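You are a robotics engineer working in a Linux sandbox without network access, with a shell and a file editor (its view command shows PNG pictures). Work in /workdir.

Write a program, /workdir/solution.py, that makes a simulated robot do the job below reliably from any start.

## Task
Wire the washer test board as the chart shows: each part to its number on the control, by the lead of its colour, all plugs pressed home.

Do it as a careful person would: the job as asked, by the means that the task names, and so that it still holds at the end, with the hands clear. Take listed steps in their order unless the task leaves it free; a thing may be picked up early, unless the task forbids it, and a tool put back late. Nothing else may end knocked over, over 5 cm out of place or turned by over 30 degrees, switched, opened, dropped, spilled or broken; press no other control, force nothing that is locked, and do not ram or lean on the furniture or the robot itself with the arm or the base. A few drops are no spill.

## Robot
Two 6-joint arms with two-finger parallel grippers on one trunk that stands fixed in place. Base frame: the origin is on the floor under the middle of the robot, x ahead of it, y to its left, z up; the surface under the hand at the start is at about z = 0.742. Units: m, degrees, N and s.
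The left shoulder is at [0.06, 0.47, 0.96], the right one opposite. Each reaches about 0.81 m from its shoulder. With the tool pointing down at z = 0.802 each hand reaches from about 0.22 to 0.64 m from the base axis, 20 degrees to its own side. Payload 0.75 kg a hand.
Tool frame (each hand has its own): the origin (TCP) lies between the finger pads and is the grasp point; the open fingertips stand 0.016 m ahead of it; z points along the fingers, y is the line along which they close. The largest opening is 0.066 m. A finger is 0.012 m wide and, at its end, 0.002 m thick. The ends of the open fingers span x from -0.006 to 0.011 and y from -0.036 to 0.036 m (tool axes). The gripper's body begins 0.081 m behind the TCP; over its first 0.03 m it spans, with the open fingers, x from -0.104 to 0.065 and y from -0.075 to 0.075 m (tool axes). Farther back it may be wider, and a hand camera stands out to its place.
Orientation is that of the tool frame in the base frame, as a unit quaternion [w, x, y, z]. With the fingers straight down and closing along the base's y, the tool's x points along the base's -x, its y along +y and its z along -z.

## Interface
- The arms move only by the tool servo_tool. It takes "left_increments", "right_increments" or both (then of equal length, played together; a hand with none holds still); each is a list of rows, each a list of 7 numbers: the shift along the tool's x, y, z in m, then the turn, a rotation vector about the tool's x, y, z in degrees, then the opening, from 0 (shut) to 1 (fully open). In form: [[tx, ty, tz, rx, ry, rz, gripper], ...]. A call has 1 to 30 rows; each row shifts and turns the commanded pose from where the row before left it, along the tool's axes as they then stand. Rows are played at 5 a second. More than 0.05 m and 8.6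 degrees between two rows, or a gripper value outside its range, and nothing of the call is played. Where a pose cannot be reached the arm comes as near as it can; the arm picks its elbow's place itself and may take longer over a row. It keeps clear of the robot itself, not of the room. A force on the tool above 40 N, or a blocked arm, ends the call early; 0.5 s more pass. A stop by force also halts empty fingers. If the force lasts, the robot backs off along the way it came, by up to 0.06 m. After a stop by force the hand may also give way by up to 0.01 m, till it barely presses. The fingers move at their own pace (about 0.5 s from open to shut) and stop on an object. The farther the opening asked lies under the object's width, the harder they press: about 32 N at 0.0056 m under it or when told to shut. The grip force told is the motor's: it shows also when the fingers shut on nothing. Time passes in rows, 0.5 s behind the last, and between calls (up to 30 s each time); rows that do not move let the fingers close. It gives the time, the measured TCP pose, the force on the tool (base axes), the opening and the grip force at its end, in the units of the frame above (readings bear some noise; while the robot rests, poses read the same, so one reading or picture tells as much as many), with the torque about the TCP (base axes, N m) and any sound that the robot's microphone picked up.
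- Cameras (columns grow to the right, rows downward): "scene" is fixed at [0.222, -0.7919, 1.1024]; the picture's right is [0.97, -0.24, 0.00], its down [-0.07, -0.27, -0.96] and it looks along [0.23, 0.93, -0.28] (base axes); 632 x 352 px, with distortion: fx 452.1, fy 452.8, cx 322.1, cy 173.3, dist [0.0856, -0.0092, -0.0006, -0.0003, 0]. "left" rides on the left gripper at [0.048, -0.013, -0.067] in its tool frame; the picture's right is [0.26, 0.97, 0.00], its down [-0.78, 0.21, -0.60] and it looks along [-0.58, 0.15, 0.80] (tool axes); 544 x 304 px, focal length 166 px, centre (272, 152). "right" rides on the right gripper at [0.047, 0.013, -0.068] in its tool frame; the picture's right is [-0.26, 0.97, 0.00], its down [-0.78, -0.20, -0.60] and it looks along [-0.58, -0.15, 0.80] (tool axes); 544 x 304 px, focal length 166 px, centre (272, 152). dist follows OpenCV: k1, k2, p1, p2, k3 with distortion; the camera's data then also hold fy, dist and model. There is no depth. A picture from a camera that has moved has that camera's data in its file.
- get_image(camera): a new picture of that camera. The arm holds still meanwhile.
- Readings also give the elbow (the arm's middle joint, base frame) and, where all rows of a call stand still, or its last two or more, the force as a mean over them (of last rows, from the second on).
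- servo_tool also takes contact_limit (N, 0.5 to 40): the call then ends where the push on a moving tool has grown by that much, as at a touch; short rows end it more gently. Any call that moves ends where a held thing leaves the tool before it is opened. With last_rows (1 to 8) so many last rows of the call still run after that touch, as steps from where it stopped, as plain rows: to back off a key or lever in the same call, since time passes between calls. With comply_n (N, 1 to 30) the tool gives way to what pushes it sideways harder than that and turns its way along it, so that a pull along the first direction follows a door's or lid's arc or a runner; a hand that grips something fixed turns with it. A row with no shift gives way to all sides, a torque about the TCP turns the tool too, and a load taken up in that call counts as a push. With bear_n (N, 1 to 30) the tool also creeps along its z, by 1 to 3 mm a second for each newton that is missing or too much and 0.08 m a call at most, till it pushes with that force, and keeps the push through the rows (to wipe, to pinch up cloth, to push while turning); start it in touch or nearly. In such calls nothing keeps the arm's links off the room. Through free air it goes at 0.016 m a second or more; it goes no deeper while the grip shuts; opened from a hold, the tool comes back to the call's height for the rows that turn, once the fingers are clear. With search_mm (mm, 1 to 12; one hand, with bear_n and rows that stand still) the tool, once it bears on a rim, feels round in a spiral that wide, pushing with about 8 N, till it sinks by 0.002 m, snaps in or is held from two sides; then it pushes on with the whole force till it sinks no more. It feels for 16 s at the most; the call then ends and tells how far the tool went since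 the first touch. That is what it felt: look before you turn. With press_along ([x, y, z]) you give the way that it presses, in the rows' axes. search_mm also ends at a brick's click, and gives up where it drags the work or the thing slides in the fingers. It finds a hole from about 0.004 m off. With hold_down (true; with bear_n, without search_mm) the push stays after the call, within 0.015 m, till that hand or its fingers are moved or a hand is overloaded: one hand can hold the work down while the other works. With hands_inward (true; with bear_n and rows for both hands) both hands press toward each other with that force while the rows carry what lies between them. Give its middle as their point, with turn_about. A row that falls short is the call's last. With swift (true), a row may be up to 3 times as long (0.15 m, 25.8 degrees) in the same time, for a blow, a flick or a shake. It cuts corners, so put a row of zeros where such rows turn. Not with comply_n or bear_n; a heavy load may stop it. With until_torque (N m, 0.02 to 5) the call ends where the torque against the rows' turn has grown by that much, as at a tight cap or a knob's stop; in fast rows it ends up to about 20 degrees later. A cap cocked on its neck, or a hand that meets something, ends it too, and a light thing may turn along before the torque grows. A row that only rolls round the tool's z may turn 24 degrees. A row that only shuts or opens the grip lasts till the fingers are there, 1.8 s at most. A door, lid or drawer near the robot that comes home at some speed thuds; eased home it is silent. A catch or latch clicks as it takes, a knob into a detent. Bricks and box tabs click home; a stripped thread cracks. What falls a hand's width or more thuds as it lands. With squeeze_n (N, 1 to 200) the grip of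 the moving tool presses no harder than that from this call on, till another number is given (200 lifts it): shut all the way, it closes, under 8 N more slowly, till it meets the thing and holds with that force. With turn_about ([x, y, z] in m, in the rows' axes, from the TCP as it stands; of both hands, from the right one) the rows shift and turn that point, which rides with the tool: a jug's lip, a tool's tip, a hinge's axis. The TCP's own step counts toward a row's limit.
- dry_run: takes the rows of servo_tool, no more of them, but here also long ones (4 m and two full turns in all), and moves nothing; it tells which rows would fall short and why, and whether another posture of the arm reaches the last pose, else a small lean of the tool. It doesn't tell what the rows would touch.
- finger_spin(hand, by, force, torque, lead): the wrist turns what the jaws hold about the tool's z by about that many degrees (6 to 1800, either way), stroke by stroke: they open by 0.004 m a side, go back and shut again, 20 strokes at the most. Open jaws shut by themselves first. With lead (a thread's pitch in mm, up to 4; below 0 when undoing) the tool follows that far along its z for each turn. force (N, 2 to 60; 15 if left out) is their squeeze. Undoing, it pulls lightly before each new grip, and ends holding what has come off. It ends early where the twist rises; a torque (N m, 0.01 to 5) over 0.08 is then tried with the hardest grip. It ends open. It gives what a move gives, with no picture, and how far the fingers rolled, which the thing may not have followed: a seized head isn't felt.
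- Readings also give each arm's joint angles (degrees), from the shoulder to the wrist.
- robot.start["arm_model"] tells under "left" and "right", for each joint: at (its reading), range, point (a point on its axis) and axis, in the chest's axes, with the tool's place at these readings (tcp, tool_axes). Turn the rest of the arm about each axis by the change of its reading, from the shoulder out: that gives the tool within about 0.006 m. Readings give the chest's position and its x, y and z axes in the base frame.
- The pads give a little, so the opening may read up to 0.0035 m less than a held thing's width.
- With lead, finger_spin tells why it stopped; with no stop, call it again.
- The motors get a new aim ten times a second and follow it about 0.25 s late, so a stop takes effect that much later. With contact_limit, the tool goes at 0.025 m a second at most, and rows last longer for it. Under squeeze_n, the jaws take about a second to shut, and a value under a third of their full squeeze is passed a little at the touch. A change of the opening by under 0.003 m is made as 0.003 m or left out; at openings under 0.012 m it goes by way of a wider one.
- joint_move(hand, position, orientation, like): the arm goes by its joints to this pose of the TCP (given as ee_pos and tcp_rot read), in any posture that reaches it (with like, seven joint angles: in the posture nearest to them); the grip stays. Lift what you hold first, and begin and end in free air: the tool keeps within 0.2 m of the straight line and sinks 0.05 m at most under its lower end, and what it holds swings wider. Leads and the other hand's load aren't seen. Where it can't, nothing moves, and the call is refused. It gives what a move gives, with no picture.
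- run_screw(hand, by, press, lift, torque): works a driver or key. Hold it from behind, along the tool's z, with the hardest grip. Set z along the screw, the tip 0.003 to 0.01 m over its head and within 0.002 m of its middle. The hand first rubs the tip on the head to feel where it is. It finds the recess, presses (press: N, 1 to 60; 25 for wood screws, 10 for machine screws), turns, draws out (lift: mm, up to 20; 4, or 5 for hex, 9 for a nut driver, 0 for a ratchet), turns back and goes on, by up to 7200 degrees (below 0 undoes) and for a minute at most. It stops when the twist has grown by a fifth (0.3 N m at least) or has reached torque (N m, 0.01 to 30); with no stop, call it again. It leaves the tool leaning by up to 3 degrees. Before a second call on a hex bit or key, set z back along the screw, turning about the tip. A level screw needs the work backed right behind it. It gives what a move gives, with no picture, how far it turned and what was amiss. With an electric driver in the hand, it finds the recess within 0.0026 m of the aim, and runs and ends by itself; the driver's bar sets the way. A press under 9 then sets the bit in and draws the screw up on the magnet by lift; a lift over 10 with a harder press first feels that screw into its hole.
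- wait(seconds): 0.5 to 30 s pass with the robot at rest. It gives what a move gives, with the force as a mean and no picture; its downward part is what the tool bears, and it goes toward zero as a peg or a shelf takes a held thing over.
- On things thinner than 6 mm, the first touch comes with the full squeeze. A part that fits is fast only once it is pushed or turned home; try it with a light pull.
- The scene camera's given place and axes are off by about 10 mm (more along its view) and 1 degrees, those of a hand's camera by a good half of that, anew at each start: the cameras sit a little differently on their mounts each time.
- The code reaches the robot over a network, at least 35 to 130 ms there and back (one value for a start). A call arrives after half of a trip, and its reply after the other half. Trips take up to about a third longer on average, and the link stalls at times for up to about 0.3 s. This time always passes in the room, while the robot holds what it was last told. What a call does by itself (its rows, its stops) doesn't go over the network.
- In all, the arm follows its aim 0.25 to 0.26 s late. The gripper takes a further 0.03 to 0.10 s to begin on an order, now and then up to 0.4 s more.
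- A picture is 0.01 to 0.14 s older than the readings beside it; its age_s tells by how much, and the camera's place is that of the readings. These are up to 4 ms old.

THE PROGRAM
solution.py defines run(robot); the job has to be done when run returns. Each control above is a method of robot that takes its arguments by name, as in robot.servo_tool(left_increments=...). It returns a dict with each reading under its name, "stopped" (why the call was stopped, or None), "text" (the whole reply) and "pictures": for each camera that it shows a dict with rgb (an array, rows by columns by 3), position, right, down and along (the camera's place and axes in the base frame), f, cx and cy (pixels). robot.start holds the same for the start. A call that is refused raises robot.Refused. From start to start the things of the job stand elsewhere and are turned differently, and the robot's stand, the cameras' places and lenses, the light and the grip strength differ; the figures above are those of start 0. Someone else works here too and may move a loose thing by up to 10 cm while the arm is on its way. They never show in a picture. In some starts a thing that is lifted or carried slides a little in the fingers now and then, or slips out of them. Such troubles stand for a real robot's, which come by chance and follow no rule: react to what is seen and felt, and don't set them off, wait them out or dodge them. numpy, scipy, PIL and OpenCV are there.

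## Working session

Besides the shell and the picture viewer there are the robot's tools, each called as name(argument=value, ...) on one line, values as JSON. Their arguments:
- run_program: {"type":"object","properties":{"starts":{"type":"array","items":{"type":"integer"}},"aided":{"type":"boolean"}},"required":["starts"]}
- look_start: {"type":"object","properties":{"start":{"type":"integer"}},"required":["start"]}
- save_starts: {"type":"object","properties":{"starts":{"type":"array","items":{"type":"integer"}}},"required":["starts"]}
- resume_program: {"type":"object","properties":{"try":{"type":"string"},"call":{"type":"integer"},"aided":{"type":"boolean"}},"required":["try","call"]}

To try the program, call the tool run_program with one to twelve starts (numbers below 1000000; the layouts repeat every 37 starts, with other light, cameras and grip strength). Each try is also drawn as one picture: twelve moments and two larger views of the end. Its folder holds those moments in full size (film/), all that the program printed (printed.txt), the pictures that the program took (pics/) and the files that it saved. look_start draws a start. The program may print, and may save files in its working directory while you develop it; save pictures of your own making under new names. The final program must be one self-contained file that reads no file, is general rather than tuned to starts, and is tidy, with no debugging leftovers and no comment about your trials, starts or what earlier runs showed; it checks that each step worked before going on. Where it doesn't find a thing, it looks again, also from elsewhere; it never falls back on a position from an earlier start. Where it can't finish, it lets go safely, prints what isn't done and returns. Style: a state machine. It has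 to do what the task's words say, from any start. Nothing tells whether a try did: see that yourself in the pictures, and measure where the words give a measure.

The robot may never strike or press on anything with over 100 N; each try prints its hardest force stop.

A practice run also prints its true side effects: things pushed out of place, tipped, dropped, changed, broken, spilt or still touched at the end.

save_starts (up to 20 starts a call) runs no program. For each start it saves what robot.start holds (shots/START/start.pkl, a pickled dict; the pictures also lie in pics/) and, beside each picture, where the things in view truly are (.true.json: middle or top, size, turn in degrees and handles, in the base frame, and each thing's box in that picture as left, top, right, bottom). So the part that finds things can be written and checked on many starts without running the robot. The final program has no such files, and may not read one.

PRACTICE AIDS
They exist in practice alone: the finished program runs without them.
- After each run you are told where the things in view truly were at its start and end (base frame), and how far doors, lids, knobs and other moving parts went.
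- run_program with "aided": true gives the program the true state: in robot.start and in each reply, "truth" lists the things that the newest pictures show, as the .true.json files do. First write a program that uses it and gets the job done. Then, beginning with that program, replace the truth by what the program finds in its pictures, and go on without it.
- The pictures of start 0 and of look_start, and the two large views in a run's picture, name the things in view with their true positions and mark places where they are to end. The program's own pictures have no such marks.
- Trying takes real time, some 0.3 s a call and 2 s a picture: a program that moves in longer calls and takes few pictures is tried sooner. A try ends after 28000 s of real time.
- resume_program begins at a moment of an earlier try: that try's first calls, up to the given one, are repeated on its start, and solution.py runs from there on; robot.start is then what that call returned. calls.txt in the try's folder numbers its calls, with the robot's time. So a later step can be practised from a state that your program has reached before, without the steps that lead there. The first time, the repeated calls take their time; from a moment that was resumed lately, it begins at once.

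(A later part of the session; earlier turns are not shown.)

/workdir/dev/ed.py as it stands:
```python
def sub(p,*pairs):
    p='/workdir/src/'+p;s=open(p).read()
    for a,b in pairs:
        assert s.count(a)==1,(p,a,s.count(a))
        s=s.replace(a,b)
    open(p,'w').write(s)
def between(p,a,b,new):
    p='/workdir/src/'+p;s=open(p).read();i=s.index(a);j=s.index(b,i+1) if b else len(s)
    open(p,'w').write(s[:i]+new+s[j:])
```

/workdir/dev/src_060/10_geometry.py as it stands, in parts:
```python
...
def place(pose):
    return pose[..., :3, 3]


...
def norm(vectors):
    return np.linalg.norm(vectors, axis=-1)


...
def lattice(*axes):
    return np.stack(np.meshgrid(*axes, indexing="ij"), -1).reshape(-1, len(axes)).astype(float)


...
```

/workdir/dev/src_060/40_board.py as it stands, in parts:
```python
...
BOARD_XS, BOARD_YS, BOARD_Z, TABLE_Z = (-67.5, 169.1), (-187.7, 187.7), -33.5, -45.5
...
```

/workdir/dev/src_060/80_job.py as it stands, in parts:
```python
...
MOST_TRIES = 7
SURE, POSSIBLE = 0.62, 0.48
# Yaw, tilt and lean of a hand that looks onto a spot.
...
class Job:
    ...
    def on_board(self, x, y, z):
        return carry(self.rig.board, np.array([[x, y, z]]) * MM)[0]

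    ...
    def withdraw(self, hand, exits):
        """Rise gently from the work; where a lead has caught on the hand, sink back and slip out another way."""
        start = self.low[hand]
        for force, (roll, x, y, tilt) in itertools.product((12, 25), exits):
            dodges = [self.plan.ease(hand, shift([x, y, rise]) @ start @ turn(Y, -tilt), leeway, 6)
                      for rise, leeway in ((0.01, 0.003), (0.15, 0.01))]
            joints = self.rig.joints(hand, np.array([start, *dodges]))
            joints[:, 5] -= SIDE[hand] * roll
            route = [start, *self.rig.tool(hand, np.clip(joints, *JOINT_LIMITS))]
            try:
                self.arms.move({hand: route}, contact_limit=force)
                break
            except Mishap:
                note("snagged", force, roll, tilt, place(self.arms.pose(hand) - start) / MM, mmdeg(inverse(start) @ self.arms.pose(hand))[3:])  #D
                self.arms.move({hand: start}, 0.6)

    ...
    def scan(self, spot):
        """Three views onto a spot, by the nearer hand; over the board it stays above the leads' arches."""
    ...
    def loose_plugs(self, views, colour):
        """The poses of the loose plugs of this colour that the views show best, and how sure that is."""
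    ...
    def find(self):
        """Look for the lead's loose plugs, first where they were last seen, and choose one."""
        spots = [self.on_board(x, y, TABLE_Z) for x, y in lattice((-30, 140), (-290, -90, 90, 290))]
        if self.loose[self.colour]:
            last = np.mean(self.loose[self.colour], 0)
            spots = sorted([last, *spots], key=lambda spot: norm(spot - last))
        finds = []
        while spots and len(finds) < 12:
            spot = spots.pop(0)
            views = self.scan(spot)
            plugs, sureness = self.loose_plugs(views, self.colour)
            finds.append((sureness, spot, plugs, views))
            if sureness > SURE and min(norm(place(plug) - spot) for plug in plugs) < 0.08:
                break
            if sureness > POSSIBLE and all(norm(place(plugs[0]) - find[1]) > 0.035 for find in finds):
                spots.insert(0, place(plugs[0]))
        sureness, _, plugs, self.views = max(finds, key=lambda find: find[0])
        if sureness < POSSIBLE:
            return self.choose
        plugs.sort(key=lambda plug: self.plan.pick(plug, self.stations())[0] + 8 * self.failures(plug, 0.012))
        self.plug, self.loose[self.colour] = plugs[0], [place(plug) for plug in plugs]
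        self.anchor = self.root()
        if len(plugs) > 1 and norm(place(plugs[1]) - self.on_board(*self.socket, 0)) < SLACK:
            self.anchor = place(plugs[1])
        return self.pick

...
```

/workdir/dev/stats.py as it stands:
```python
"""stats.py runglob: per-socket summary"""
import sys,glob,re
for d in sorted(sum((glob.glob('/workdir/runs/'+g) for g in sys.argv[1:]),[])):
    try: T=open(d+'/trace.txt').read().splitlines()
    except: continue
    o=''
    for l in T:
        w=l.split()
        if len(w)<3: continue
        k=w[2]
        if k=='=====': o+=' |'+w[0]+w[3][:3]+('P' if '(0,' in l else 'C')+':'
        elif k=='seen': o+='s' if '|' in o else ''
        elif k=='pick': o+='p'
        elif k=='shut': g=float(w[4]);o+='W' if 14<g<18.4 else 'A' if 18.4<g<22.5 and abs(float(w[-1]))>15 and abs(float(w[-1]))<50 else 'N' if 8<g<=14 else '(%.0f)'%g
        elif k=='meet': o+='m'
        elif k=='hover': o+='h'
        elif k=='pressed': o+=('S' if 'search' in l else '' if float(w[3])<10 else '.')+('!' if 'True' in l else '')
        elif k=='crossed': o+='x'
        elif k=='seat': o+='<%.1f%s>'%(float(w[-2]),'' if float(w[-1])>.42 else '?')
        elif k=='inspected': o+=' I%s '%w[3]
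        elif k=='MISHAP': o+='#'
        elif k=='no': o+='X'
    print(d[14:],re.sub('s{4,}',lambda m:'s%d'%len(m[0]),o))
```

run_program(starts=[207,186,212,191,220,218,205,202,206,189,192,198], aided=true)

```text
start 207: the program ran to its end; ended at 1135 s after 637 calls; force stops 0; side effects: none; picture: runs/060_start207/film.png
truly, at the start (base frame, m): yellow lead middle [0.487, 0.471, 0.753]; yellow plug middle [0.526, 0.373, 0.754], turned -147.0 degrees; yellow plug middle [0.567, 0.4, 0.754], turned -142.0 degrees; red lead middle [0.416, -0.291, 0.751]; red plug middle [0.43, -0.187, 0.754], turned -21.0 degrees; red plug middle [0.475, -0.204, 0.754], turned -21.0 degrees; blue lead middle [0.261, 0.421, 0.751]; blue plug middle [0.314, 0.329, 0.754], turned -137.0 degrees; blue plug middle [0.349, 0.361, 0.754], turned -137.0 degrees; green lead middle [0.638, -0.241, 0.751]; green plug middle [0.626, -0.136, 0.754], turned -7.0 degrees; green plug middle [0.674, -0.142, 0.754], turned -7.0 degrees; black lead middle [0.459, 0.484, 0.753]; black plug middle [0.417, 0.386, 0.754], turned 168.0 degrees; black plug middle [0.458, 0.379, 0.755], turned 165.0 degrees
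truly, at the end (base frame, m): yellow lead middle [0.499, 0.197, 0.894]; yellow plug middle [0.567, 0.169, 0.806], turned -83.0 degrees; yellow plug middle [0.423, 0.244, 0.806], turned 96.0 degrees; red lead middle [0.506, 0.175, 0.829]; red plug middle [0.561, 0.221, 0.806], turned 97.0 degrees; red plug middle [0.432, 0.173, 0.806], turned -83.0 degrees; blue lead middle [0.531, 0.117, 0.82]; blue plug middle [0.58, 0.066, 0.806], turned -83.0 degrees; blue plug middle [0.441, 0.101, 0.806], turned 97.0 degrees; green lead middle [0.542, 0.008, 0.82]; green plug middle [0.449, 0.03, 0.806], turned 97.0 degrees; green plug middle [0.587, 0.014, 0.806], turned 97.0 degrees; black lead middle [0.544, 0.017, 0.854]; black plug middle [0.574, 0.117, 0.806], turned -83.0 degrees; black plug middle [0.458, -0.041, 0.806], turned -83.0 degrees
real 1873 s, cpu 88 s, pics 171

start 186: the program ran to its end; ended at 1128 s after 624 calls; force stops 0; side effects: none; picture: runs/060_start186/film.png
truly, at the start (base frame, m): yellow lead middle [0.626, 0.43, 0.751]; yellow plug middle [0.578, 0.335, 0.754], turned 166.0 degrees; yellow plug middle [0.625, 0.324, 0.754], turned 166.0 degrees; red lead middle [0.43, -0.321, 0.751]; red plug middle [0.426, -0.216, 0.754], turned -11.0 degrees; red plug middle [0.473, -0.225, 0.754], turned -11.0 degrees; blue lead middle [0.4, 0.426, 0.751]; blue plug middle [0.356, 0.33, 0.754], turned 169.0 degrees; blue plug middle [0.403, 0.32, 0.754], turned 169.0 degrees; green lead middle [0.56, -0.347, 0.751]; green plug middle [0.549, -0.241, 0.754], turned -7.0 degrees; green plug middle [0.597, -0.248, 0.754], turned -7.0 degrees; black lead middle [0.487, 0.439, 0.751]; black plug middle [0.471, 0.334,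 0.754], turned -176.0 degrees; black plug middle [0.519, 0.338, 0.754], turned -176.0 degrees
truly, at the end (base frame, m): yellow lead middle [0.553, 0.175, 0.838]; yellow plug middle [0.451, 0.186, 0.806], turned 95.0 degrees; yellow plug middle [0.593, 0.108, 0.806], turned 96.0 degrees; red lead middle [0.53, 0.166, 0.812]; red plug middle [0.588, 0.16, 0.806], turned 96.0 degrees; red plug middle [0.458, 0.114, 0.806], turned -84.0 degrees; blue lead middle [0.546, 0.052, 0.811]; blue plug middle [0.604, 0.004, 0.806], turned -83.0 degrees; blue plug middle [0.465, 0.043, 0.806], turned 96.0 degrees; green lead middle [0.562, -0.068, 0.807]; green plug middle [0.472, -0.029, 0.806], turned 96.0 degrees; black lead middle [0.535, 0.012, 0.837]; black plug middle [0.599, 0.055, 0.806], turned -84.0 degrees; black plug middle [0.48, -0.1, 0.806], turned -85.0 degrees
real 1875 s, cpu 88 s, pics 167

start 212: the program ran to its end; ended at 1483 s after 856 calls; force stops 0; side effects: none; picture: runs/060_start212/film.png
truly, at the start (base frame, m): yellow lead middle [0.66, 0.229, 0.746]; yellow plug middle [0.609, 0.136, 0.749], turned 164.0 degrees; yellow plug middle [0.655, 0.123, 0.749], turned 164.0 degrees; red lead middle [0.285, -0.392, 0.746]; red plug middle [0.291, -0.286, 0.749], turned -16.0 degrees; red plug middle [0.337, -0.3, 0.749], turned -16.0 degrees; blue lead middle [0.391, 0.264, 0.746]; blue plug middle [0.367, 0.16, 0.749], turned -179.0 degrees; blue plug middle [0.415, 0.161, 0.749], turned -179.0 degrees; green lead middle [0.417, -0.422, 0.746]; green plug middle [0.426, -0.317, 0.749], turned -18.0 degrees; green plug middle [0.472, -0.332, 0.749], turned -18.0 degrees; black lead middle [0.545, 0.256, 0.746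]; black plug middle [0.488, 0.166, 0.749], turned 160.0 degrees; black plug middle [0.533, 0.15, 0.749], turned 160.0 degrees; wiring chart middle [0.756, -0.239, 0.876], turned -114.0 degrees
truly, at the end (base frame, m): yellow lead middle [0.518, 0.007, 0.819]; yellow plug middle [0.457, 0.059, 0.801], turned 85.0 degrees; yellow plug middle [0.58, -0.048, 0.801], turned 83.0 degrees; red lead middle [0.518, -0.048, 0.816]; red plug middle [0.449, -0.013, 0.801], turned -97.0 degrees; red plug middle [0.585, 0.004, 0.801], turned -96.0 degrees; blue lead middle [0.527, -0.135, 0.821]; blue plug middle [0.568, -0.151, 0.801], turned -97.0 degrees; blue plug middle [0.44, -0.085, 0.801], turned -97.0 degrees; green lead middle [0.535, -0.146, 0.819]; green plug middle [0.562, -0.203, 0.801], turned 85.0 degrees; green plug middle [0.433, -0.156, 0.801], turned 84.0 degrees; black lead middle [0.506, -0.165, 0.824]; black plug middle [0.425, -0.228, 0.801], turned -96.0 degrees; black plug middle [0.574, -0.1, 0.801], turned -97.0 degrees
real 2372 s, cpu 147 s, pics 275

start 191: the program ran to its end; ended at 1102 s after 617 calls; force stops 0; side effects: none; picture: runs/060_start191/film.png
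truly, at the start (base frame, m): yellow lead middle [0.657, 0.336, 0.739]; yellow plug middle [0.623, 0.236, 0.742], turned 174.0 degrees; yellow plug middle [0.671, 0.231, 0.742], turned 174.0 degrees; red lead middle [0.314, -0.378, 0.739]; red plug middle [0.334, -0.274, 0.742], turned -24.0 degrees; red plug middle [0.377, -0.293, 0.742], turned -24.0 degrees; blue lead middle [0.514, 0.386, 0.739]; blue plug middle [0.464, 0.292, 0.742], turned 165.0 degrees; blue plug middle [0.511, 0.28, 0.742], turned 165.0 degrees; green lead middle [0.539, -0.375, 0.739]; green plug middle [0.566, -0.272, 0.742], turned -28.0 degrees; green plug middle [0.608, -0.295, 0.742], turned -28.0 degrees; black lead middle [0.493, 0.31, 0.744]; black plug middle [0.477, 0.208, 0.742], turned -177.0 degrees; black plug middle [0.525, 0.21, 0.742], turned -177.0 degrees
truly, at the end (base frame, m): yellow lead middle [0.556, 0.106, 0.839]; yellow plug middle [0.458, 0.119, 0.794], turned 86.0 degrees; yellow plug middle [0.586, 0.017, 0.794], turned -93.0 degrees; red lead middle [0.518, 0.055, 0.82]; red plug middle [0.589, 0.07, 0.794], turned 87.0 degrees; red plug middle [0.453, 0.047, 0.793], turned -94.0 degrees; blue lead middle [0.504, -0.11, 0.828]; blue plug middle [0.448, -0.025, 0.793], turned -94.0 degrees; blue plug middle [0.578, -0.086, 0.794], turned -94.0 degrees; green lead middle [0.525, -0.151, 0.794]; green plug middle [0.443, -0.097, 0.793], turned 86.0 degrees; green plug middle [0.574, -0.138, 0.793], turned -94.0 degrees; black lead middle [0.544, -0.128, 0.839]; black plug middle [0.437, -0.168, 0.794], turned -94.0 degrees; black plug middle [0.581, -0.034, 0.794], turned -95.0 degrees
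real 1776 s, cpu 93 s, pics 174

start 220: the program ran to its end; ended at 1369 s after 780 calls; force stops 0; side effects: none; picture: runs/060_start220/film.png
truly, at the start (base frame, m): yellow lead middle [0.618, 0.386, 0.741]; yellow plug middle [0.572, 0.29, 0.744], turned 168.0 degrees; yellow plug middle [0.619, 0.28, 0.744], turned 168.0 degrees; red lead middle [0.442, -0.328, 0.741]; red plug middle [0.416, -0.226, 0.744], turned 1.0 degrees; red plug middle [0.464, -0.225, 0.744], turned 1.0 degrees; blue lead middle [0.412, 0.378, 0.742]; blue plug middle [0.353, 0.296, 0.744], turned 159.0 degrees; blue plug middle [0.37, 0.281, 0.744], turned 146.0 degrees; green lead middle [0.557, -0.35, 0.741]; green plug middle [0.546, -0.245, 0.744], turned -7.0 degrees; green plug middle [0.594, -0.251, 0.744], turned -7.0 degrees; black lead middle [0.463, 0.363, 0.742]; black plug middle [0.439, 0.259, 0.744], turned 180.0 degrees; black plug middle [0.484, 0.259, 0.744], turned -180.0 degrees
truly, at the end (base frame, m): yellow lead middle [0.541, 0.128, 0.824]; yellow plug middle [0.441, 0.145, 0.796], turned 92.0 degrees; yellow plug middle [0.578, 0.058, 0.796], turned 92.0 degrees; red lead middle [0.513, 0.092, 0.818]; red plug middle [0.576, 0.11, 0.796], turned 92.0 degrees; red plug middle [0.443, 0.074, 0.796], turned -88.0 degrees; blue lead middle [0.54, 0.024, 0.825]; blue plug middle [0.581, -0.046, 0.796], turned -89.0 degrees; blue plug middle [0.446, 0.002, 0.796], turned -89.0 degrees; green lead middle [0.535, -0.116, 0.797]; green plug middle [0.448, -0.071, 0.796], turned 91.0 degrees; green plug middle [0.583, -0.098, 0.796], turned -88.0 degrees; black lead middle [0.489, -0.052, 0.82]; black plug middle [0.45, -0.143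, 0.796], turned 92.0 degrees; black plug middle [0.579, 0.006, 0.796], turned 90.0 degrees
real 2194 s, cpu 100 s, pics 210

start 218: the program ran to its end; ended at 1222 s after 697 calls; force stops 0; side effects: none; picture: runs/060_start218/film.png
truly, at the start (base frame, m): yellow lead middle [0.57, 0.459, 0.744]; yellow plug middle [0.542, 0.356, 0.747], turned 178.0 degrees; yellow plug middle [0.59, 0.355, 0.747], turned 178.0 degrees; red lead middle [0.374, -0.3, 0.744]; red plug middle [0.389, -0.196, 0.747], turned -21.0 degrees; red plug middle [0.434, -0.213, 0.747], turned -21.0 degrees; blue lead middle [0.279, 0.365, 0.744]; blue plug middle [0.289, 0.26, 0.747], turned -162.0 degrees; blue plug middle [0.334, 0.275, 0.747], turned -162.0 degrees; green lead middle [0.592, -0.32, 0.744]; green plug middle [0.556, -0.221, 0.747], turned 7.0 degrees; green plug middle [0.603, -0.215, 0.747], turned 7.0 degrees; black lead middle [0.471, 0.451, 0.744]; black plug middle [0.437, 0.351, 0.747], turned 174.0 degrees; black plug middle [0.485, 0.346, 0.747], turned 174.0 degrees
truly, at the end (base frame, m): yellow lead middle [0.519, 0.182, 0.812]; yellow plug middle [0.416, 0.201, 0.799], turned 95.0 degrees; yellow plug middle [0.559, 0.122, 0.799], turned 96.0 degrees; red lead middle [0.482, 0.123, 0.808]; red plug middle [0.423, 0.129, 0.799], turned -85.0 degrees; red plug middle [0.553, 0.174, 0.799], turned -85.0 degrees; blue lead middle [0.522, 0.069, 0.811]; blue plug middle [0.569, 0.018, 0.799], turned -85.0 degrees; blue plug middle [0.43, 0.057, 0.799], turned 95.0 degrees; green lead middle [0.533, -0.038, 0.811]; green plug middle [0.436, -0.014, 0.799], turned 96.0 degrees; green plug middle [0.572, -0.033, 0.799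], turned 95.0 degrees; black lead middle [0.525, -0.017, 0.814]; black plug middle [0.563, 0.07, 0.799], turned 96.0 degrees; black plug middle [0.443, -0.086, 0.799], turned -85.0 degrees
real 1945 s, cpu 97 s, pics 182

start 205: the program ran to its end; ended at 1222 s after 696 calls; force stops 0; side effects: none; picture: runs/060_start205/film.png
truly, at the start (base frame, m): yellow lead middle [0.555, 0.368, 0.737]; yellow plug middle [0.555, 0.263, 0.741], turned -167.0 degrees; yellow plug middle [0.602, 0.274, 0.741], turned -167.0 degrees; red lead middle [0.322, -0.326, 0.737]; red plug middle [0.328, -0.221, 0.741], turned -16.0 degrees; red plug middle [0.374, -0.234, 0.741], turned -16.0 degrees; blue lead middle [0.321, 0.388, 0.737]; blue plug middle [0.352, 0.286, 0.741], turned -150.0 degrees; blue plug middle [0.394, 0.31, 0.741], turned -150.0 degrees; green lead middle [0.648, -0.33, 0.737]; green plug middle [0.567, -0.261, 0.741], turned 37.0 degrees; green plug middle [0.606, -0.233, 0.741], turned 37.0 degrees; black lead middle [0.448, 0.375, 0.737]; black plug middle [0.45, 0.269, 0.741], turned -166.0 degrees; black plug middle [0.496, 0.28, 0.741], turned -166.0 degrees
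truly, at the end (base frame, m): yellow lead middle [0.548, 0.142, 0.81]; yellow plug middle [0.581, 0.081, 0.792], turned 92.0 degrees; red lead middle [0.498, 0.084, 0.814]; red plug middle [0.579, 0.133, 0.792], turned -88.0 degrees; blue lead middle [0.534, -0.029, 0.801]; blue plug middle [0.449, 0.024, 0.793], turned 92.0 degrees; blue plug middle [0.584, -0.023, 0.792], turned -90.0 degrees; green lead middle [0.544, -0.081, 0.801]; green plug middle [0.451, -0.047, 0.792], turned 92.0 degrees; green plug middle [0.585, -0.075, 0.793], turned 92.0 degrees; black lead middle [0.507, -0.024, 0.817]; black plug middle [0.453, -0.119, 0.792], turned -89.0 degrees; black plug middle [0.582, 0.029, 0.792], turned -88.0 degrees
real 2183 s, cpu 95 s, pics 183

start 202: the program ran to its end; ended at 1437 s after 840 calls; force stops 0; side effects: none; picture: runs/060_start202/film.png
truly, at the start (base frame, m): yellow lead middle [0.609, 0.254, 0.751]; yellow plug middle [0.604, 0.148, 0.754], turned -169.0 degrees; yellow plug middle [0.651, 0.157, 0.754], turned -169.0 degrees; red lead middle [0.4, -0.405, 0.752]; red plug middle [0.341, -0.315, 0.754], turned 20.0 degrees; red plug middle [0.388, -0.302, 0.754], turned 22.0 degrees; blue lead middle [0.386, 0.299, 0.751]; blue plug middle [0.347, 0.2, 0.754], turned 172.0 degrees; blue plug middle [0.395, 0.194, 0.754], turned 172.0 degrees; green lead middle [0.443, -0.446, 0.752]; green plug middle [0.471, -0.344, 0.755], turned -27.0 degrees; green plug middle [0.509, -0.365, 0.754], turned -26.0 degrees; black lead middle [0.524, 0.252, 0.751]; black plug middle [0.49, 0.152, 0.754], turned 174.0 degrees; black plug middle [0.537, 0.147, 0.754], turned 174.0 degrees
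truly, at the end (base frame, m): yellow lead middle [0.495, 0.014, 0.811]; yellow plug middle [0.565, -0.032, 0.806], turned -97.0 degrees; yellow plug middle [0.442, 0.075, 0.806], turned 85.0 degrees; red lead middle [0.527, -0.008, 0.822]; red plug middle [0.434, 0.004, 0.806], turned 83.0 degrees; red plug middle [0.571, 0.02, 0.806], turned -96.0 degrees; blue lead middle [0.525, -0.071, 0.834]; blue plug middle [0.553, -0.135, 0.806], turned -96.0 degrees; blue plug middle [0.425, -0.068, 0.806], turned -98.0 degrees; green lead middle [0.527, -0.155, 0.822]; green plug middle [0.418, -0.14, 0.806], turned 85.0 degrees; black lead middle [0.484, -0.147, 0.836]; black plug middle [0.409, -0.211, 0.806], turned -97.0 degrees; black plug middle [0.559, -0.084, 0.806], turned -97.0 degrees
real 2262 s, cpu 117 s, pics 256

start 206: the program ran to its end; ended at 1448 s after 786 calls; force stops 0; side effects: none; picture: runs/060_start206/film.png
truly, at the start (base frame, m): yellow lead middle [0.661, 0.303, 0.744]; yellow plug middle [0.657, 0.197, 0.748], turned -169.0 degrees; yellow plug middle [0.704, 0.206, 0.748], turned -169.0 degrees; red lead middle [0.41, -0.407, 0.744]; red plug middle [0.364, -0.312, 0.748], turned 12.0 degrees; red plug middle [0.411, -0.302, 0.748], turned 12.0 degrees; blue lead middle [0.351, 0.303, 0.744]; blue plug middle [0.363, 0.197, 0.748], turned -160.0 degrees; blue plug middle [0.408, 0.213, 0.748], turned -160.0 degrees; green lead middle [0.635, -0.39, 0.744]; green plug middle [0.577, -0.301, 0.748], turned 20.0 degrees; green plug middle [0.622, -0.285, 0.748], turned 20.0 degrees; black lead middle [0.556, 0.299, 0.744]; black plug middle [0.509, 0.204, 0.748], turned 167.0 degrees; black plug middle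 [0.556, 0.193, 0.748], turned 167.0 degrees
truly, at the end (base frame, m): yellow lead middle [0.554, 0.091, 0.851]; yellow plug middle [0.465, 0.107, 0.799], turned 83.0 degrees; yellow plug middle [0.587, 0.0, 0.799], turned -97.0 degrees; red lead middle [0.518, 0.022, 0.809]; red plug middle [0.593, 0.052, 0.799], turned 82.0 degrees; red plug middle [0.457, 0.035, 0.8], turned -96.0 degrees; blue lead middle [0.519, -0.111, 0.821]; blue plug middle [0.575, -0.104, 0.799], turned -97.0 degrees; blue plug middle [0.449, -0.036, 0.8], turned 83.0 degrees; green lead middle [0.525, -0.155, 0.808]; green plug middle [0.439, -0.107, 0.799], turned 83.0 degrees; green plug middle [0.568, -0.155, 0.799], turned 83.0 degrees; black lead middle [0.515, -0.118, 0.842]; black plug middle [0.431, -0.179, 0.799], turned -98.0 degrees; black plug middle [0.582, -0.052, 0.8], turned -97.0 degrees
In lift: stopped in row 6 (right hand): the held thing left the tool; the commanded pose is now the measured one
real 2327 s, cpu 109 s, pics 209

start 189: the program ran to its end; ended at 1054 s after 599 calls; force stops 0; side effects: none; picture: runs/060_start189/film.png
truly, at the start (base frame, m): yellow lead middle [0.526, 0.2, 0.747]; yellow plug middle [0.532, 0.094, 0.75], turned -164.0 degrees; yellow plug middle [0.578, 0.108, 0.75], turned -164.0 degrees; red lead middle [0.237, -0.426, 0.747]; red plug middle [0.233, -0.32, 0.75], turned -11.0 degrees; red plug middle [0.28, -0.329, 0.75], turned -11.0 degrees; blue lead middle [0.259, 0.28, 0.747]; blue plug middle [0.188, 0.201, 0.75], turned 151.0 degrees; blue plug middle [0.23, 0.178, 0.75], turned 151.0 degrees; green lead middle [0.46, -0.46, 0.747]; green plug middle [0.405, -0.369, 0.75], turned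 18.0 degrees; green plug middle [0.451, -0.355, 0.75], turned 18.0 degrees; black lead middle [0.361, 0.279, 0.747]; black plug middle [0.305, 0.189, 0.75], turned 161.0 degrees; black plug middle [0.351, 0.173, 0.75], turned 161.0 degrees
truly, at the end (base frame, m): yellow lead middle [0.403, 0.049, 0.83]; yellow plug middle [0.306, 0.07, 0.802], turned 92.0 degrees; yellow plug middle [0.441, -0.02, 0.802], turned -89.0 degrees; red lead middle [0.38, 0.005, 0.825]; red plug middle [0.44, 0.032, 0.802], turned 91.0 degrees; red plug middle [0.307, -0.002, 0.802], turned -89.0 degrees; blue lead middle [0.393, -0.115, 0.816]; blue plug middle [0.308, -0.074, 0.802], turned 90.0 degrees; blue plug middle [0.443, -0.125, 0.802], turned -91.0 degrees; green lead middle [0.389, -0.187, 0.803]; green plug middle [0.444, -0.177, 0.802], turned -89.0 degrees; green plug middle [0.309, -0.146, 0.802], turned 92.0 degrees; black lead middle [0.374, -0.153, 0.816]; black plug middle [0.442, -0.073, 0.802], turned 90.0 degrees; black plug middle [0.31, -0.218, 0.802], turned -89.0 degrees
real 1746 s, cpu 93 s, pics 171

start 192: the program ran to its end; ended at 1275 s after 726 calls; force stops 0; side effects: none; picture: runs/060_start192/film.png
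truly, at the start (base frame, m): yellow lead middle [0.514, 0.393, 0.749]; yellow plug middle [0.491, 0.29, 0.752], turned -179.0 degrees; yellow plug middle [0.539, 0.29, 0.752], turned -179.0 degrees; red lead middle [0.303, -0.344, 0.749]; red plug middle [0.242, -0.257, 0.752], turned 22.0 degrees; red plug middle [0.286, -0.239, 0.752], turned 22.0 degrees; blue lead middle [0.251, 0.363, 0.749]; blue plug middle [0.228, 0.259, 0.752], turned -179.0 degrees; blue plug middle [0.276, 0.26, 0.752], turned -179.0 degrees; green lead middle [0.454, -0.323, 0.749]; green plug middle [0.431, -0.22, 0.752], turned -1.0 degrees; green plug middle [0.479, -0.22, 0.752], turned -1.0 degrees; black lead middle [0.376, 0.395, 0.749]; black plug middle [0.375, 0.289, 0.752], turned -168.0 degrees; black plug middle [0.422, 0.299, 0.752], turned -168.0 degrees; wiring chart middle [0.7, -0.021, 0.878], turned -82.0 degrees
truly, at the end (base frame, m): yellow lead middle [0.457, 0.121, 0.84]; yellow plug middle [0.356, 0.162, 0.803], turned 87.0 degrees; yellow plug middle [0.485, 0.062, 0.803], turned 88.0 degrees; red lead middle [0.436, 0.124, 0.811]; red plug middle [0.488, 0.115, 0.803], turned 88.0 degrees; red plug middle [0.353, 0.09, 0.803], turned -93.0 degrees; blue lead middle [0.426, 0.012, 0.81]; blue plug middle [0.48, -0.042, 0.803], turned -93.0 degrees; blue plug middle [0.348, 0.018, 0.803], turned -93.0 degrees; green lead middle [0.449, -0.093, 0.822]; green plug middle [0.345, -0.054, 0.803], turned 87.0 degrees; green plug middle [0.477, -0.093, 0.803], turned -93.0 degrees; black lead middle [0.427, -0.067, 0.838]; black plug middle [0.483, 0.011, 0.804], turned -93.0 degrees; black plug middle [0.341, -0.126, 0.803], turned -93.0 degrees
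In hand_over: a pose was out of reach
In hand_over: the other hand got no hold of the plug
real 2024 s, cpu 98 s, pics 203

start 198: the program ran to its end; ended at 1257 s after 699 calls; force stops 0; side effects: none; picture: runs/060_start198/film.png
truly, at the start (base frame, m): yellow lead middle [0.467, 0.312, 0.733]; yellow plug middle [0.455, 0.209, 0.737], turned -177.0 degrees; yellow plug middle [0.503, 0.211, 0.737], turned -173.0 degrees; red lead middle [0.246, -0.373, 0.733]; red plug middle [0.243, -0.267, 0.737], turned -11.0 degrees; red plug middle [0.29, -0.276, 0.737], turned -11.0 degrees; blue lead middle [0.289, 0.368, 0.733]; blue plug middle [0.257, 0.267, 0.737], turned 176.0 degrees; blue plug middle [0.305, 0.264, 0.737], turned 176.0 degrees; green lead middle [0.413, -0.406, 0.733]; green plug middle [0.433, -0.303, 0.737], turned -25.0 degrees; green plug middle [0.477, -0.323, 0.737], turned -25.0 degrees; black lead middle [0.387, 0.339, 0.733]; black plug middle [0.354, 0.238, 0.737], turned 171.0 degrees; black plug middle [0.396, 0.235, 0.737], turned 170.0 degrees; wiring chart middle [0.706, 0.054, 0.863], turned -82.0 degrees
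truly, at the end (base frame, m): yellow lead middle [0.437, 0.081, 0.827]; yellow plug middle [0.336, 0.12, 0.788], turned 85.0 degrees; yellow plug middle [0.463, 0.019, 0.788], turned 86.0 degrees; red lead middle [0.403, 0.014, 0.807]; red plug middle [0.467, 0.071, 0.788], turned 86.0 degrees; red plug middle [0.331, 0.049, 0.789], turned -93.0 degrees; blue lead middle [0.427, -0.041, 0.813]; blue plug middle [0.325, -0.023, 0.789], turned 87.0 degrees; blue plug middle [0.455, -0.085, 0.788], turned -95.0 degrees; green lead middle [0.412, -0.092, 0.8]; green plug middle [0.32, -0.095, 0.788], turned 87.0 degrees; green plug middle [0.452, -0.137, 0.788], turned 85.0 degrees; black lead middle [0.415, -0.139, 0.835]; black plug middle [0.315, -0.167, 0.788], turned -93.0 degrees; black plug middle [0.459, -0.034, 0.789], turned 84.0 degrees
real 2221 s, cpu 99 s, pics 184
```

```bash
cd /workdir && cat > dev/st.sh <<'E'
python3 /workdir/dev/stats.py "$@" | sed -E 's/\|[0-9]+[a-z]{3}[PC]:s{1,3}pp[WN]m[WN]{0,2}hS?\.{1,4}!\.!<[-0-9.]+> //g; s/(<[-0-9.]+>){10} I10/I10/' | cut -c1-420
E
sh dev/st.sh '060_*'; grep -h snagged runs/060_*/trace.txt
```

```text
060_start186  |163bluC:sppWmAh....!<0.1> |529yelC:sppNmNWh.!.!<0.4>I10 
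060_start189  |518yelC:sppWmNWh.!.!<-0.3>I10 
060_start191  |421redC:spp(19)mWWh..!.!<0.1> |526yelC:sppNmNWh.!.!<0.7>I10 
060_start192  |306blaC:ssppWm#m#mWh.!.!<0.3> |421redP:sppWm(20)Wh.!.!<-0.4> |588yelC:sppNmNWh.!.!<0.4><0.5><0.4><0.2><-0.9><-0.2><1.4><1.9><1.4><0.5><0.3><-0.3><0.4> I9  |677blaP:<1.4>W....<-0.2>I10 
060_start198  |154bluC:sppWmWhh.....!.!<0.4> |326blaC:sppWmNWhhShS....<3.5>W.!.!<0.5> |420redP:sppWm(19)WhS..!.!<0.7> |596yelC:ssppWmNWh.!.!<1.1>W.....<0.7>I10 
060_start202  |98greC:sppWmWWhhSh.!.!<0.8> |402redP:sppNX |531yelP:s5ppWmWWh.!.!<0.2> |641yelC:ssspp |701yelC:sssppNmWh..!.!<0.2><-0.0>I10 
060_start205  |47greP:sppWmW(21)Wh..!.!<-0.0> |165bluC:sppWm(21)WhS.....<5.5>W.!.!<0.3> |294blaP:sppWm(21)Wh.!.!<-0.1> |348blaC:ssppWmWhS.....<3.5>W.!.!<1.6>W.....<-0.2> |482redC:sppNmW(21)WhS!.!<0.5> |612yelC:sppNmWWh.!.!<0.9>I10 
060_start206  |318blaC:s9ppNmWWh.!.!<0.5> |423redP:sppW# |631yelC:sppNmNWh.....<4.6>W.....<3.6>W.....<3.0>W.....<2.2>W..!.! |744yelC:<0.3><1.6><1.8>I10 
060_start207  |103greC:sppNmNAhhS.....!.!<2.6>A....<0.3> |553yelC:sppWmNWh.!.!<0.4><0.8><1.2><1.1><-0.5><0.1><0.4><0.3><0.2><1.0><4.7?><0.5> I10 
060_start212  |219bluP:s6ppNmWWh.!.!<0.4> |373blaC:s9 |430blaC:s10ppNmWWhS...!.!<-0.1> |705yelC:s4ppNmWh....!.!<-0.2><0.5>I10 
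060_start218  |170bluP:sppWm(19)WWh.!.!<-0.0> |239bluC:sppNmNWhS.....<4.9>W.....<1.8>W..!.!<0.5> |383blaC:sppNmNmNWh.!.!<-0.3> |612yelC:sppNmWWh.!.!<0.5><0.5>I10 
060_start220  |47greP:sppWm(21)WWh.!.!<-0.0> |172bluC:sppWX |206bluC:sppWmWhS..hS.....<1.0>W....!.!<-0.1> |409blaC:ssppWmAh..!.!<0.1> |636yelC:s5ppNmWWh..!.!<0.8><1.3><0.1>I10 
161 t284 snagged 12 0 0 [-0.3 2.4 -23] [-0.7 -0.0 0.0]
214 t396 snagged 12 0 0 [0.1 -0.9 -22] [0.2 -0.0 -0.3]
357 t642 snagged 12 0 0 [-2.1 -0.7 -20.0] [0.1 0.4 0.4]
359 t645 snagged 12 -55 0 [-1.5 -4.3 1.1] [0.7 0.1 -6.0]
361 t649 snagged 12 55 0 [-6.9 -5.0 -3.6] [0.7 0.3 54]
363 t654 snagged 12 -115 0 [-0.4 1.5 -4.7] [-0.5 0.5 -0.4]
365 t658 snagged 12 115 0 [-8.0 -10.0 -3.9] [1.2 -0.2 79]
367 t666 snagged 12 0 30 [26 -8.3 4.4] [2.9 -24 3.2]
590 t1071 snagged 12 0 0 [-1.5 -0.7 -23] [0.4 0.4 0.1]
581 t1039 snagged 12 0 0 [-0.8 1.2 -24] [-0.1 0.5 0.7]
583 t1043 snagged 12 -55 0 [-0.3 2.8 11.9] [-0.8 -0.2 -54]
793 t1355 snagged 12 0 0 [0.2 1.1 -24] [-0.6 -0.2 0.2]
795 t1358 snagged 12 -55 0 [0.8 1.7 0.3] [-0.6 0.1 -14.9]
797 t1362 snagged 12 55 0 [0.5 -0.8 1.0] [0.1 -0.5 51]
799 t1367 snagged 12 -115 0 [0.3 -1.5 -4.2] [0.4 0.1 -1.6]
801 t1370 snagged 12 115 0 [-0.0 -1.8 -2.4] [0.7 -0.2 24]
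803 t1376 snagged 12 0 30 [36 1.5 16.6] [-3.6 -27 -3.1]
246 t444 snagged 12 0 0 [-3.1 -3.3 -27] [0.6 1.0 -0.7]
429 t758 snagged 12 0 0 [-0.7 -0.4 -22] [0.0 0.1 -0.0]
431 t762 snagged 12 -55 0 [-1.8 1.0 0.3] [-0.4 -0.3 -52]
433 t767 snagged 12 55 0 [-1.7 0.4 -7.3] [-0.1 0.4 1.1]
205 t381 snagged 12 0 0 [-0.5 -2.0 108] [0.5 -0.5 -0.5]
421 t739 snagged 12 0 0 [-1.3 -1.2 -23] [0.3 0.4 -0.3]
566 t1031 snagged 12 0 0 [0.1 -0.5 101] [1.0 -1.2 0.8]
568 t1037 snagged 12 -55 0 [1.7 2.0 -4.1] [-0.2 -0.1 -53]
570 t1043 snagged 12 55 0 [-0.8 -1.7 -2.0] [0.3 -0.1 32]
572 t1055 snagged 12 -115 0 [-3.4 -15.2 127] [4.6 0.7 -114]
574 t1062 snagged 12 115 0 [-0.8 1.1 -8.4] [-0.4 0.4 1.1]
576 t1064 snagged 12 0 30 [1.1 -0.2 -5.9] [-1.1 -2.1 -0.5]
811 t1402 snagged 12 0 0 [-0.7 -0.9 -22] [-0.2 0.5 -0.0]
813 t1406 snagged 12 -55 0 [0.5 1.5 4.8] [-0.5 -0.4 -52]
815 t1410 snagged 12 55 0 [-0.2 -0.1 -5.8] [0.3 0.2 0.3]
817 t1416 snagged 12 -115 0 [-1.1 -3.4 1.5] [-0.3 0.4 -114]
819 t1423 snagged 12 115 0 [0.7 -0.6 -4.5] [0.3 0.1 0.0]
```

```bash
cd /workdir && sed -i 's/itertools.product((12, 25), exits)/itertools.product((20, 27), exits)/' src/80_job.py && python3 dev/tr.py 060_start212 373 500 | cut -c1-210; python3 dev/tr.py 060_start206 318 378 | cut -c1-210
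```

```text
373 t669 ===== black (134.7, 0) right
379 t676 seen black [-2.4 -209 -34 34] [157 -395 -37 22] [153 -397 -28 18.0] [-1.0 -210 -38 35] [181 -411 -41 14.7] TRUE [  -1 -145   13] t0 [ -11 -204  -28] t52
385 t684 seen black [-2.4 -207 -36 37] [38 -438 9.3 19.6] [2.4 -210 -38 30] [1.5 -200 -40 27] [53 -306 -35 19.5] TRUE [  -1 -145   13] t0 [ -11 -204  -28] t52
391 t692 seen black [-3.4 -204 -38 31] [-0.4 -209 -39 19.0] [6.9 -209 -38 32] [7.0 -226 -11.1 26] [-1.1 -200 -37 34] TRUE [  -1 -145   13] t0 [ -11 -204  -28] t52
397 t700 seen black [-8.2 -203 -31 43] [-6.0 -209 -33 25] [-7.7 -208 -32 20] [0.2 -206 -34 24] [-72 -40 -41 28] TRUE [  -1 -145   13] t0 [ -11 -204  -28] t52
403 t709 seen black [-11.1 -141 7.7 29] [193 -182 -45 -1.1] [-43 -67 8.0 26] [-50 -51 -13.9 23] [177 -230 -15.0 26] TRUE [  -1 -145   13] t0 [ -11 -204  -28] t52
410 t720 seen black [-12.5 -24 9.3 40] [-43 -36 -29 28] [-44 -41 -27 29] [-172 101 -39 29] [-47 -30 -14.0 32] TRUE [  -1 -145   13] t0 [ -11 -204  -28] t52
417 t732 seen black [-26 135 8.0 18.8] [294 -74 -35 30] [274 -67 -26 24] [-28 144 6.2 14.2] [280 -73 -39 28] TRUE [  -1 -145   13] t0 [ -11 -204  -28] t52
424 t744 seen black [-171 262 -38 18.9] [-164 275 13.7 21] [-171 256 -28 18.3] [-166 264 -14.3 17.5] [-174 249 -40 8.3] TRUE [  -1 -145   13] t0 [ -11 -204  -28] t52
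430 t752 seen black [120 417 -41 29] [123 419 -38 17.7] [232 317 -40 22] [184 196 -32 28] [193 197 -41 28] TRUE [  -1 -145   13] t0 [ -11 -204  -28] t52
430 t752 ===== black (134.7, 0) right
437 t765 seen black [-3.7 -207 -37 36] [-0.4 -207 -40 33] [1.3 -213 -36 31] [-2.1 -201 -36 26] [-24 -168 -16.2 15.5] TRUE [  -1 -145   13] t0 [ -11 -204  -28] t52
443 t774 seen black [-1.3 -209 -40 33] [97 -365 -36 24] [2.5 -212 -35 30] [-6.6 -198 -35 30] [-168 -248 -37 23] TRUE [  -1 -145   13] t0 [ -11 -204  -28] t52
449 t782 seen black [193 -296 -38 28] [166 -408 7.9 10.3] [190 -296 -34 22] [241 -321 -34 18.5] [233 -326 -45 9.7] TRUE [  -1 -145   13] t0 [ -11 -204  -28] t52
455 t791 seen black [-7.3 -204 -32 38] [-9.5 -203 -29 49] [8.2 -204 -45 22] [179 -202 -25 16.1] [164 -141 2.6 15.4] TRUE [  -1 -145   13] t0 [ -11 -204  -28] t52
461 t800 seen black [-0.6 -208 -35 40] [-9.6 -203 -29 56] [-4.9 -192 -42 33] [-1.4 -208 -39 27] [-28 -150 3.9 35] TRUE [  -1 -145   13] t0 [ -11 -204  -28] t52
467 t808 seen black [-11.0 -140 4.5 29] [196 -177 -42 21] [-44 -65 6.0 21] [-49 -55 -14.8 30] [-39 -66 4.5 24] TRUE [  -1 -145   13] t0 [ -11 -204  -28] t52
474 t820 seen black [-7.6 -26 6.5 42] [93 30 -12.3 33] [-46 -37 -30 29] [-168 100 -35 28] [-16.7 -25 2.8 31] TRUE [  -1 -145   13] t0 [ -11 -204  -28] t52
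481 t832 seen black [-28 139 10.3 23] [300 -74 -40 38] [-29 125 1.4 24] [272 -69 -23 25] [285 -68 -39 28] TRUE [  -1 -145   13] t0 [ -11 -204  -28] t52
488 t844 seen black [-168 263 -36 14.6] [-164 273 6.1 19.9] [-172 261 -38 24] [-170 260 -14.6 14.0] [-167 253 -34 22] TRUE [  -1 -145   13] t0 [ -11 -204  -28] t52
494 t852 seen black [120 416 -38 23] [125 418 -36 14.6] [234 317 -41 23] [126 420 -43 11.7] [192 196 -40 27] TRUE [  -1 -145   13] t0 [ -11 -204  -28] t52
497 t860 pick right 0.618 0.866 [-9.5 -203 -29] [2.4 -46 -34] [-55 -51 -83]
499 t862 pick right 0.659 0.9 [-9.6 -203 -29] [1.6 -46 -34] [-55 -51 -83]
318 t580 ===== black (134.7, 0) right
324 t588 seen black [134 -402 -35 28] [177 -383 -34 23] [165 -406 -39 22] [165 -405 -41 21] [162 -401 -34 23] TRUE [   7 -140   12] t0 [  -3 -280  -32] t80
330 t596 seen black [0.6 -392 5.7 24] [-171 -263 -39 17.8] [-1.3 -390 7.0 28] [-175 -262 -40 19.8] [76 -361 -38 21] TRUE [   7 -140   12] t0 [  -3 -280  -32] t80
336 t605 seen black [-12.5 -284 -34 53] [-6.3 -287 -31 51] [131 -403 -40 24] [97 -307 -40 24] [-5.8 -284 -31 41] TRUE [   7 -140   12] t0 [  -3 -280  -32] t80
342 t613 seen black [-112 -60 -42 25] [-153 -62 -45 16.6] [-22 -154 9.5 30] [-171 -107 -33 24] [-31 -142 -6.0 4.5] TRUE [   7 -140   12] t0 [  -3 -280  -32] t80
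348 t622 seen black [297 -213 -36 31] [294 -212 -38 32] [177 -128 -39 31] [272 -224 3.0 32] [171 -152 3.1 14.0] TRUE [   7 -140   12] t0 [  -3 -280  -32] t80
355 t634 seen black [-12.7 266 10.9 17.7] [-12.9 264 8.6 13.1] [-172 65 -42 29] [-16.8 260 8.6 19.3] [-5.4 268 7.8 23] TRUE [   7 -140   12] t0 [  -3 -280  -32] t80
361 t642 seen black [-28 98 -18.2 43] [131 302 -39 23] [132 310 -36 23] [131 297 -40 18.3] [118 290 8.1 24] TRUE [   7 -140   12] t0 [  -3 -280  -32] t80
367 t650 seen black [-65 264 11.9 22] [-174 250 -37 23] [83 291 -39 26] [56 307 10.2 24] [-170 246 -29 22] TRUE [   7 -140   12] t0 [  -3 -280  -32] t80
373 t658 seen black [162 343 -41 25] [115 393 -34 23] [85 361 -42 24] [156 346 -29 17.6] [104 390 -34 13.9] TRUE [   7 -140   12] t0 [  -3 -280  -32] t80
376 t666 pick right 0.61 0.851 [-11.3 -285 -32] [-24 -51 -9.4] [-52 -52 -78]
378 t668 pick right 0.51 0.73 [-11.3 -285 -33] [-24 -51 -9.7] [-52 -52 -78]
```

```bash
cd /workdir && cat dev/lost.py; python3 dev/lost.py view/l1.png 060_start212:black:374:397:10 060_start206:black:319:337:5
```

```text
"""lost.py out run:colour:a:b:n ... : nearest crops of the true loose plug"""
exec(open('/workdir/dev/load.py').read())
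ims=[]
for a in sys.argv[2:]:
    run,col,i0,i1,n=a.split(':')
    L,N=load_log('runs/'+run);S=[x for x in N if x[0]=='state'];rig=Rig();vars(rig).update(pickle.loads(S[-1][3])['rig']);F=[]
    for i,c,p,last,tr in log_pics(L):
        if int(i0)<=i<=int(i1):
            for t in tr or []:
                if t['name']!=col+' plug': continue
                P=np.array([t['centre']]);q=carry(inverse(rig.board),P)[0]/MM
                if any(norm(q-[*s,12])<14 for s in SOCKETS[col]): continue
                v=log_view(c,p,last);v.mask_fingers(rig.mount[c]);v.pose=rig.tool(c,v.joints)@rig.mount[c];px=v.pixels(P)
                if sample(v.clear,px)[0]>.99: F.append((norm(place(v.pose)-P[0]),i,v,px[0],q,t.get('tilt')))
    print(a,len(F),F and F[0][4].round(),F and F[0][5])
    for d,i,v,px,_,_ in sorted(sorted(F,key=lambda f:f[0])[:int(n)],key=lambda f:f[1]):
        h=int(8/d);im=cv2.getRectSubPix(canvas(v,1),(2*h,2*h),tuple(map(float,px)))
        ims.append(label(cv2.resize(im,(220,220),interpolation=cv2.INTER_CUBIC),f'{run[9:]}:{i} {d*1000:.0f}'))
mont(ims,sys.argv[1],6)
060_start212:black:374:397:10 9 [ -11. -204.  -28.] 52
060_start206:black:319:337:5 8 [  -3. -280.  -32.] 80
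```

View /workdir/view/l1.png

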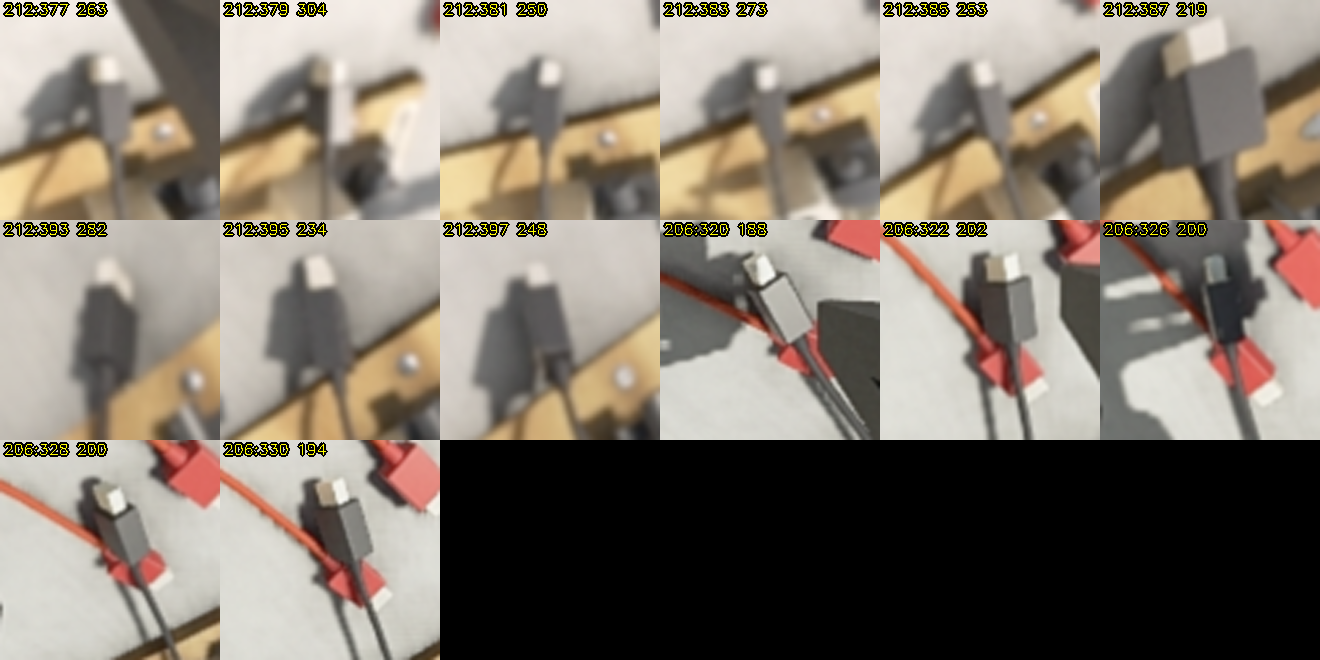

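```bash
cd /workdir && cat > /tmp/e.py <<'E'
exec(open('/workdir/dev/ed.py').read())
between('80_job.py','''        spots = [self.on_board(x, y, TABLE_Z) for x, y in lattice((-30, 140)''','''        sureness, _, plugs, self.views = max(''','''        spots = [self.on_board(x, y, TABLE_Z) for x, y in lattice((-30, 140), (-290, -90, 90, 290))]
        last = np.mean(self.loose[self.colour] or spots[:1], 0)
        hunches, finds = [(0.4 - 0.2 * norm(spot - last), spot) for spot in (last, *spots)], []
        while hunches and len(finds) < 20:
            spot = max(hunches, key=lambda hunch: hunch[0])[1]
            views = self.scan(spot)
            plugs, sureness = self.loose_plugs(views, self.colour)
            finds.append((sureness, spot, plugs, views))
            if sureness > SURE and min(norm(place(plug) - spot) for plug in plugs) < 0.08:
                break
            if sureness > FAINT:
                hunches.append((sureness, place(plugs[0])))
            hunches = [hunch for hunch in hunches if all(norm(hunch[1] - find[1]) > 0.035 for find in finds)]
''')
sub('80_job.py',("SURE, POSSIBLE = 0.62, 0.48","SURE, POSSIBLE, FAINT = 0.62, 0.48, 0.33"))
E
python3 /tmp/e.py; python3 dev/tr.py 060_start206 680 750 | cut -c1-130
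```

```text
680 t1247 hover [-0.3 0.0 -2.9 -0.1 0.2 0.1] [51 64 44 -53 44 73]
681 t1249 pressed 2 False [-1.2 0.4 0.6 0.5 -0.3 -0.4] [-4.6 8.0 3.7]
682 t1250 pressed 9 False [-1.1 0.8 2.1 0.4 -0.4 -0.3] [0.2 -0.4 6.9]
683 t1253 pressed 9 False [-1.4 0.8 3.0 0.1 -0.5 -0.3] [-2.1 4.7 8.1]
684 t1256 pressed 13 False [-1.2 0.4 4.3 0.0 -0.7 -0.3] [4.3 -5.7 12.0]
685 t1260 pressed 19 False [-1.4 0.4 5.2 -0.2 -0.7 -0.5] [-1.0 2.3 18.7]
686 t1262 pressed 24 False [-1.5 0.3 5.3 -0.1 -0.7 -0.4] [-2.4 1.4 17.7]
687 t1265 pressed 28 False [-1.5 0.3 5.4 -0.3 -0.6 -0.4] [-4.5 3.7 19.9]
688 t1268 pressed 16 False [-1.6 0.1 5.5 -0.5 -0.6 -0.5] [-7.2 6.9 18.0]
690 t1270 held left 0.674 73.8 [7.5 12.6] 57.1 moved -0.261 [0.3 -0.5] 5.43
692 t1272 seat (134.7, 52) 4.58 0.799
696 t1277 shut left 16.8 [7.2 -0.3 13.1] 60 -0.116
697 t1281 pressed 13 False [-1.7 -0.6 5.1 -0.5 -0.7 0.0] [-6.3 4.5 16.5]
698 t1284 pressed 19 False [-3.0 -0.3 6.7 -0.2 -0.6 0.4] [-3.0 3.4 18.8]
699 t1286 pressed 24 False [-3.5 -0.4 7.9 -0.3 -0.8 0.2] [-6.3 5.8 23]
700 t1289 pressed 28 False [-3.6 -0.4 8.3 -0.1 -0.7 0.2] [0.7 -1.7 20]
701 t1292 pressed 16 False [-3.9 -0.6 8.6 -0.4 -0.7 0.4] [-5.6 5.9 17.7]
704 t1296 seat (134.7, 52) 3.61 0.659
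708 t1300 shut left 16.8 [6.6 -0.1 12.9] 57.5 0.062
709 t1304 pressed 13 False [-1.1 -0.4 6.1 -0.4 -0.2 -0.1] [-7.7 9.7 16.0]
710 t1307 pressed 19 False [-1.6 -0.4 6.8 -0.3 -0.5 -0.1] [-8.6 7.8 22]
711 t1310 pressed 24 False [-1.7 -0.4 7.1 -0.4 -0.3 -0.3] [-14.6 13.8 28]
712 t1312 pressed 28 False [-1.7 -0.4 7.2 -0.4 -0.3 -0.2] [-11.0 9.6 26]
713 t1315 pressed 16 False [-1.8 -0.5 7.4 -0.4 -0.5 -0.3] [-6.6 5.0 19.9]
716 t1319 seat (134.7, 52) 2.99 0.77
721 t1324 shut left 16.8 [5.7 -0.4 12.0] 54.9 0.239
722 t1328 pressed 13 False [-0.3 -0.3 6.2 -0.6 -0.3 -0.1] [-6.2 7.5 16.3]
723 t1331 pressed 19 False [-0.7 -0.6 6.8 -0.5 -0.9 -0.0] [-4.9 5.0 21]
724 t1334 pressed 24 False [-0.6 -0.4 6.9 -0.9 -0.5 -0.1] [-7.0 9.1 25]
725 t1337 pressed 28 False [-0.8 -0.5 7.4 -0.7 -0.6 -0.2] [-7.0 5.4 25]
726 t1340 pressed 16 False [-0.7 -0.5 7.5 -0.7 -0.6 -0.2] [-10.2 9.7 20]
729 t1344 seat (134.7, 52) 2.25 0.728
733 t1348 shut left 16.8 [7.6 0.6 13.2] 55 -0.0171
734 t1352 pressed -16 False [-0.1 -0.8 6.3 0.0 -0.2 -0.1] [-2.2 0.5 -11.6]
735 t1355 pressed -25 False [-0.1 -0.9 6.2 -0.0 -0.2 -0.0] [-3.1 0.7 -17.6]
736 t1359 pressed -34 False [-0.6 -1.1 6.0 0.0 -0.1 0.0] [-6.5 5.2 -21]
737 t1362 STOP stopped in row 10 (left hand): the arm was blocked is now the measured one
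737 t1362 pressed -42 False [-0.8 -0.7 5.7 0.1 -0.1 -0.1] [-2.9 5.6 0.2]
739 t1367 pressed 13 False [2.4 0.2 6.6 -0.6 -0.5 0.1] [4.1 -2.5 11.9]
740 t1370 pressed 19 True [2.0 0.3 8.3 -0.7 -0.3 0.2] [2.8 -2.7 17.7]
741 t1372 pressed 18 True [1.9 0.2 8.5 -0.5 -0.6 -0.2] [3.2 -3.6 18.0]
744 t1384 ===== yellow (134.7, 52) left
748 t1389 seat (134.7, 52) 0.311 0.717
```

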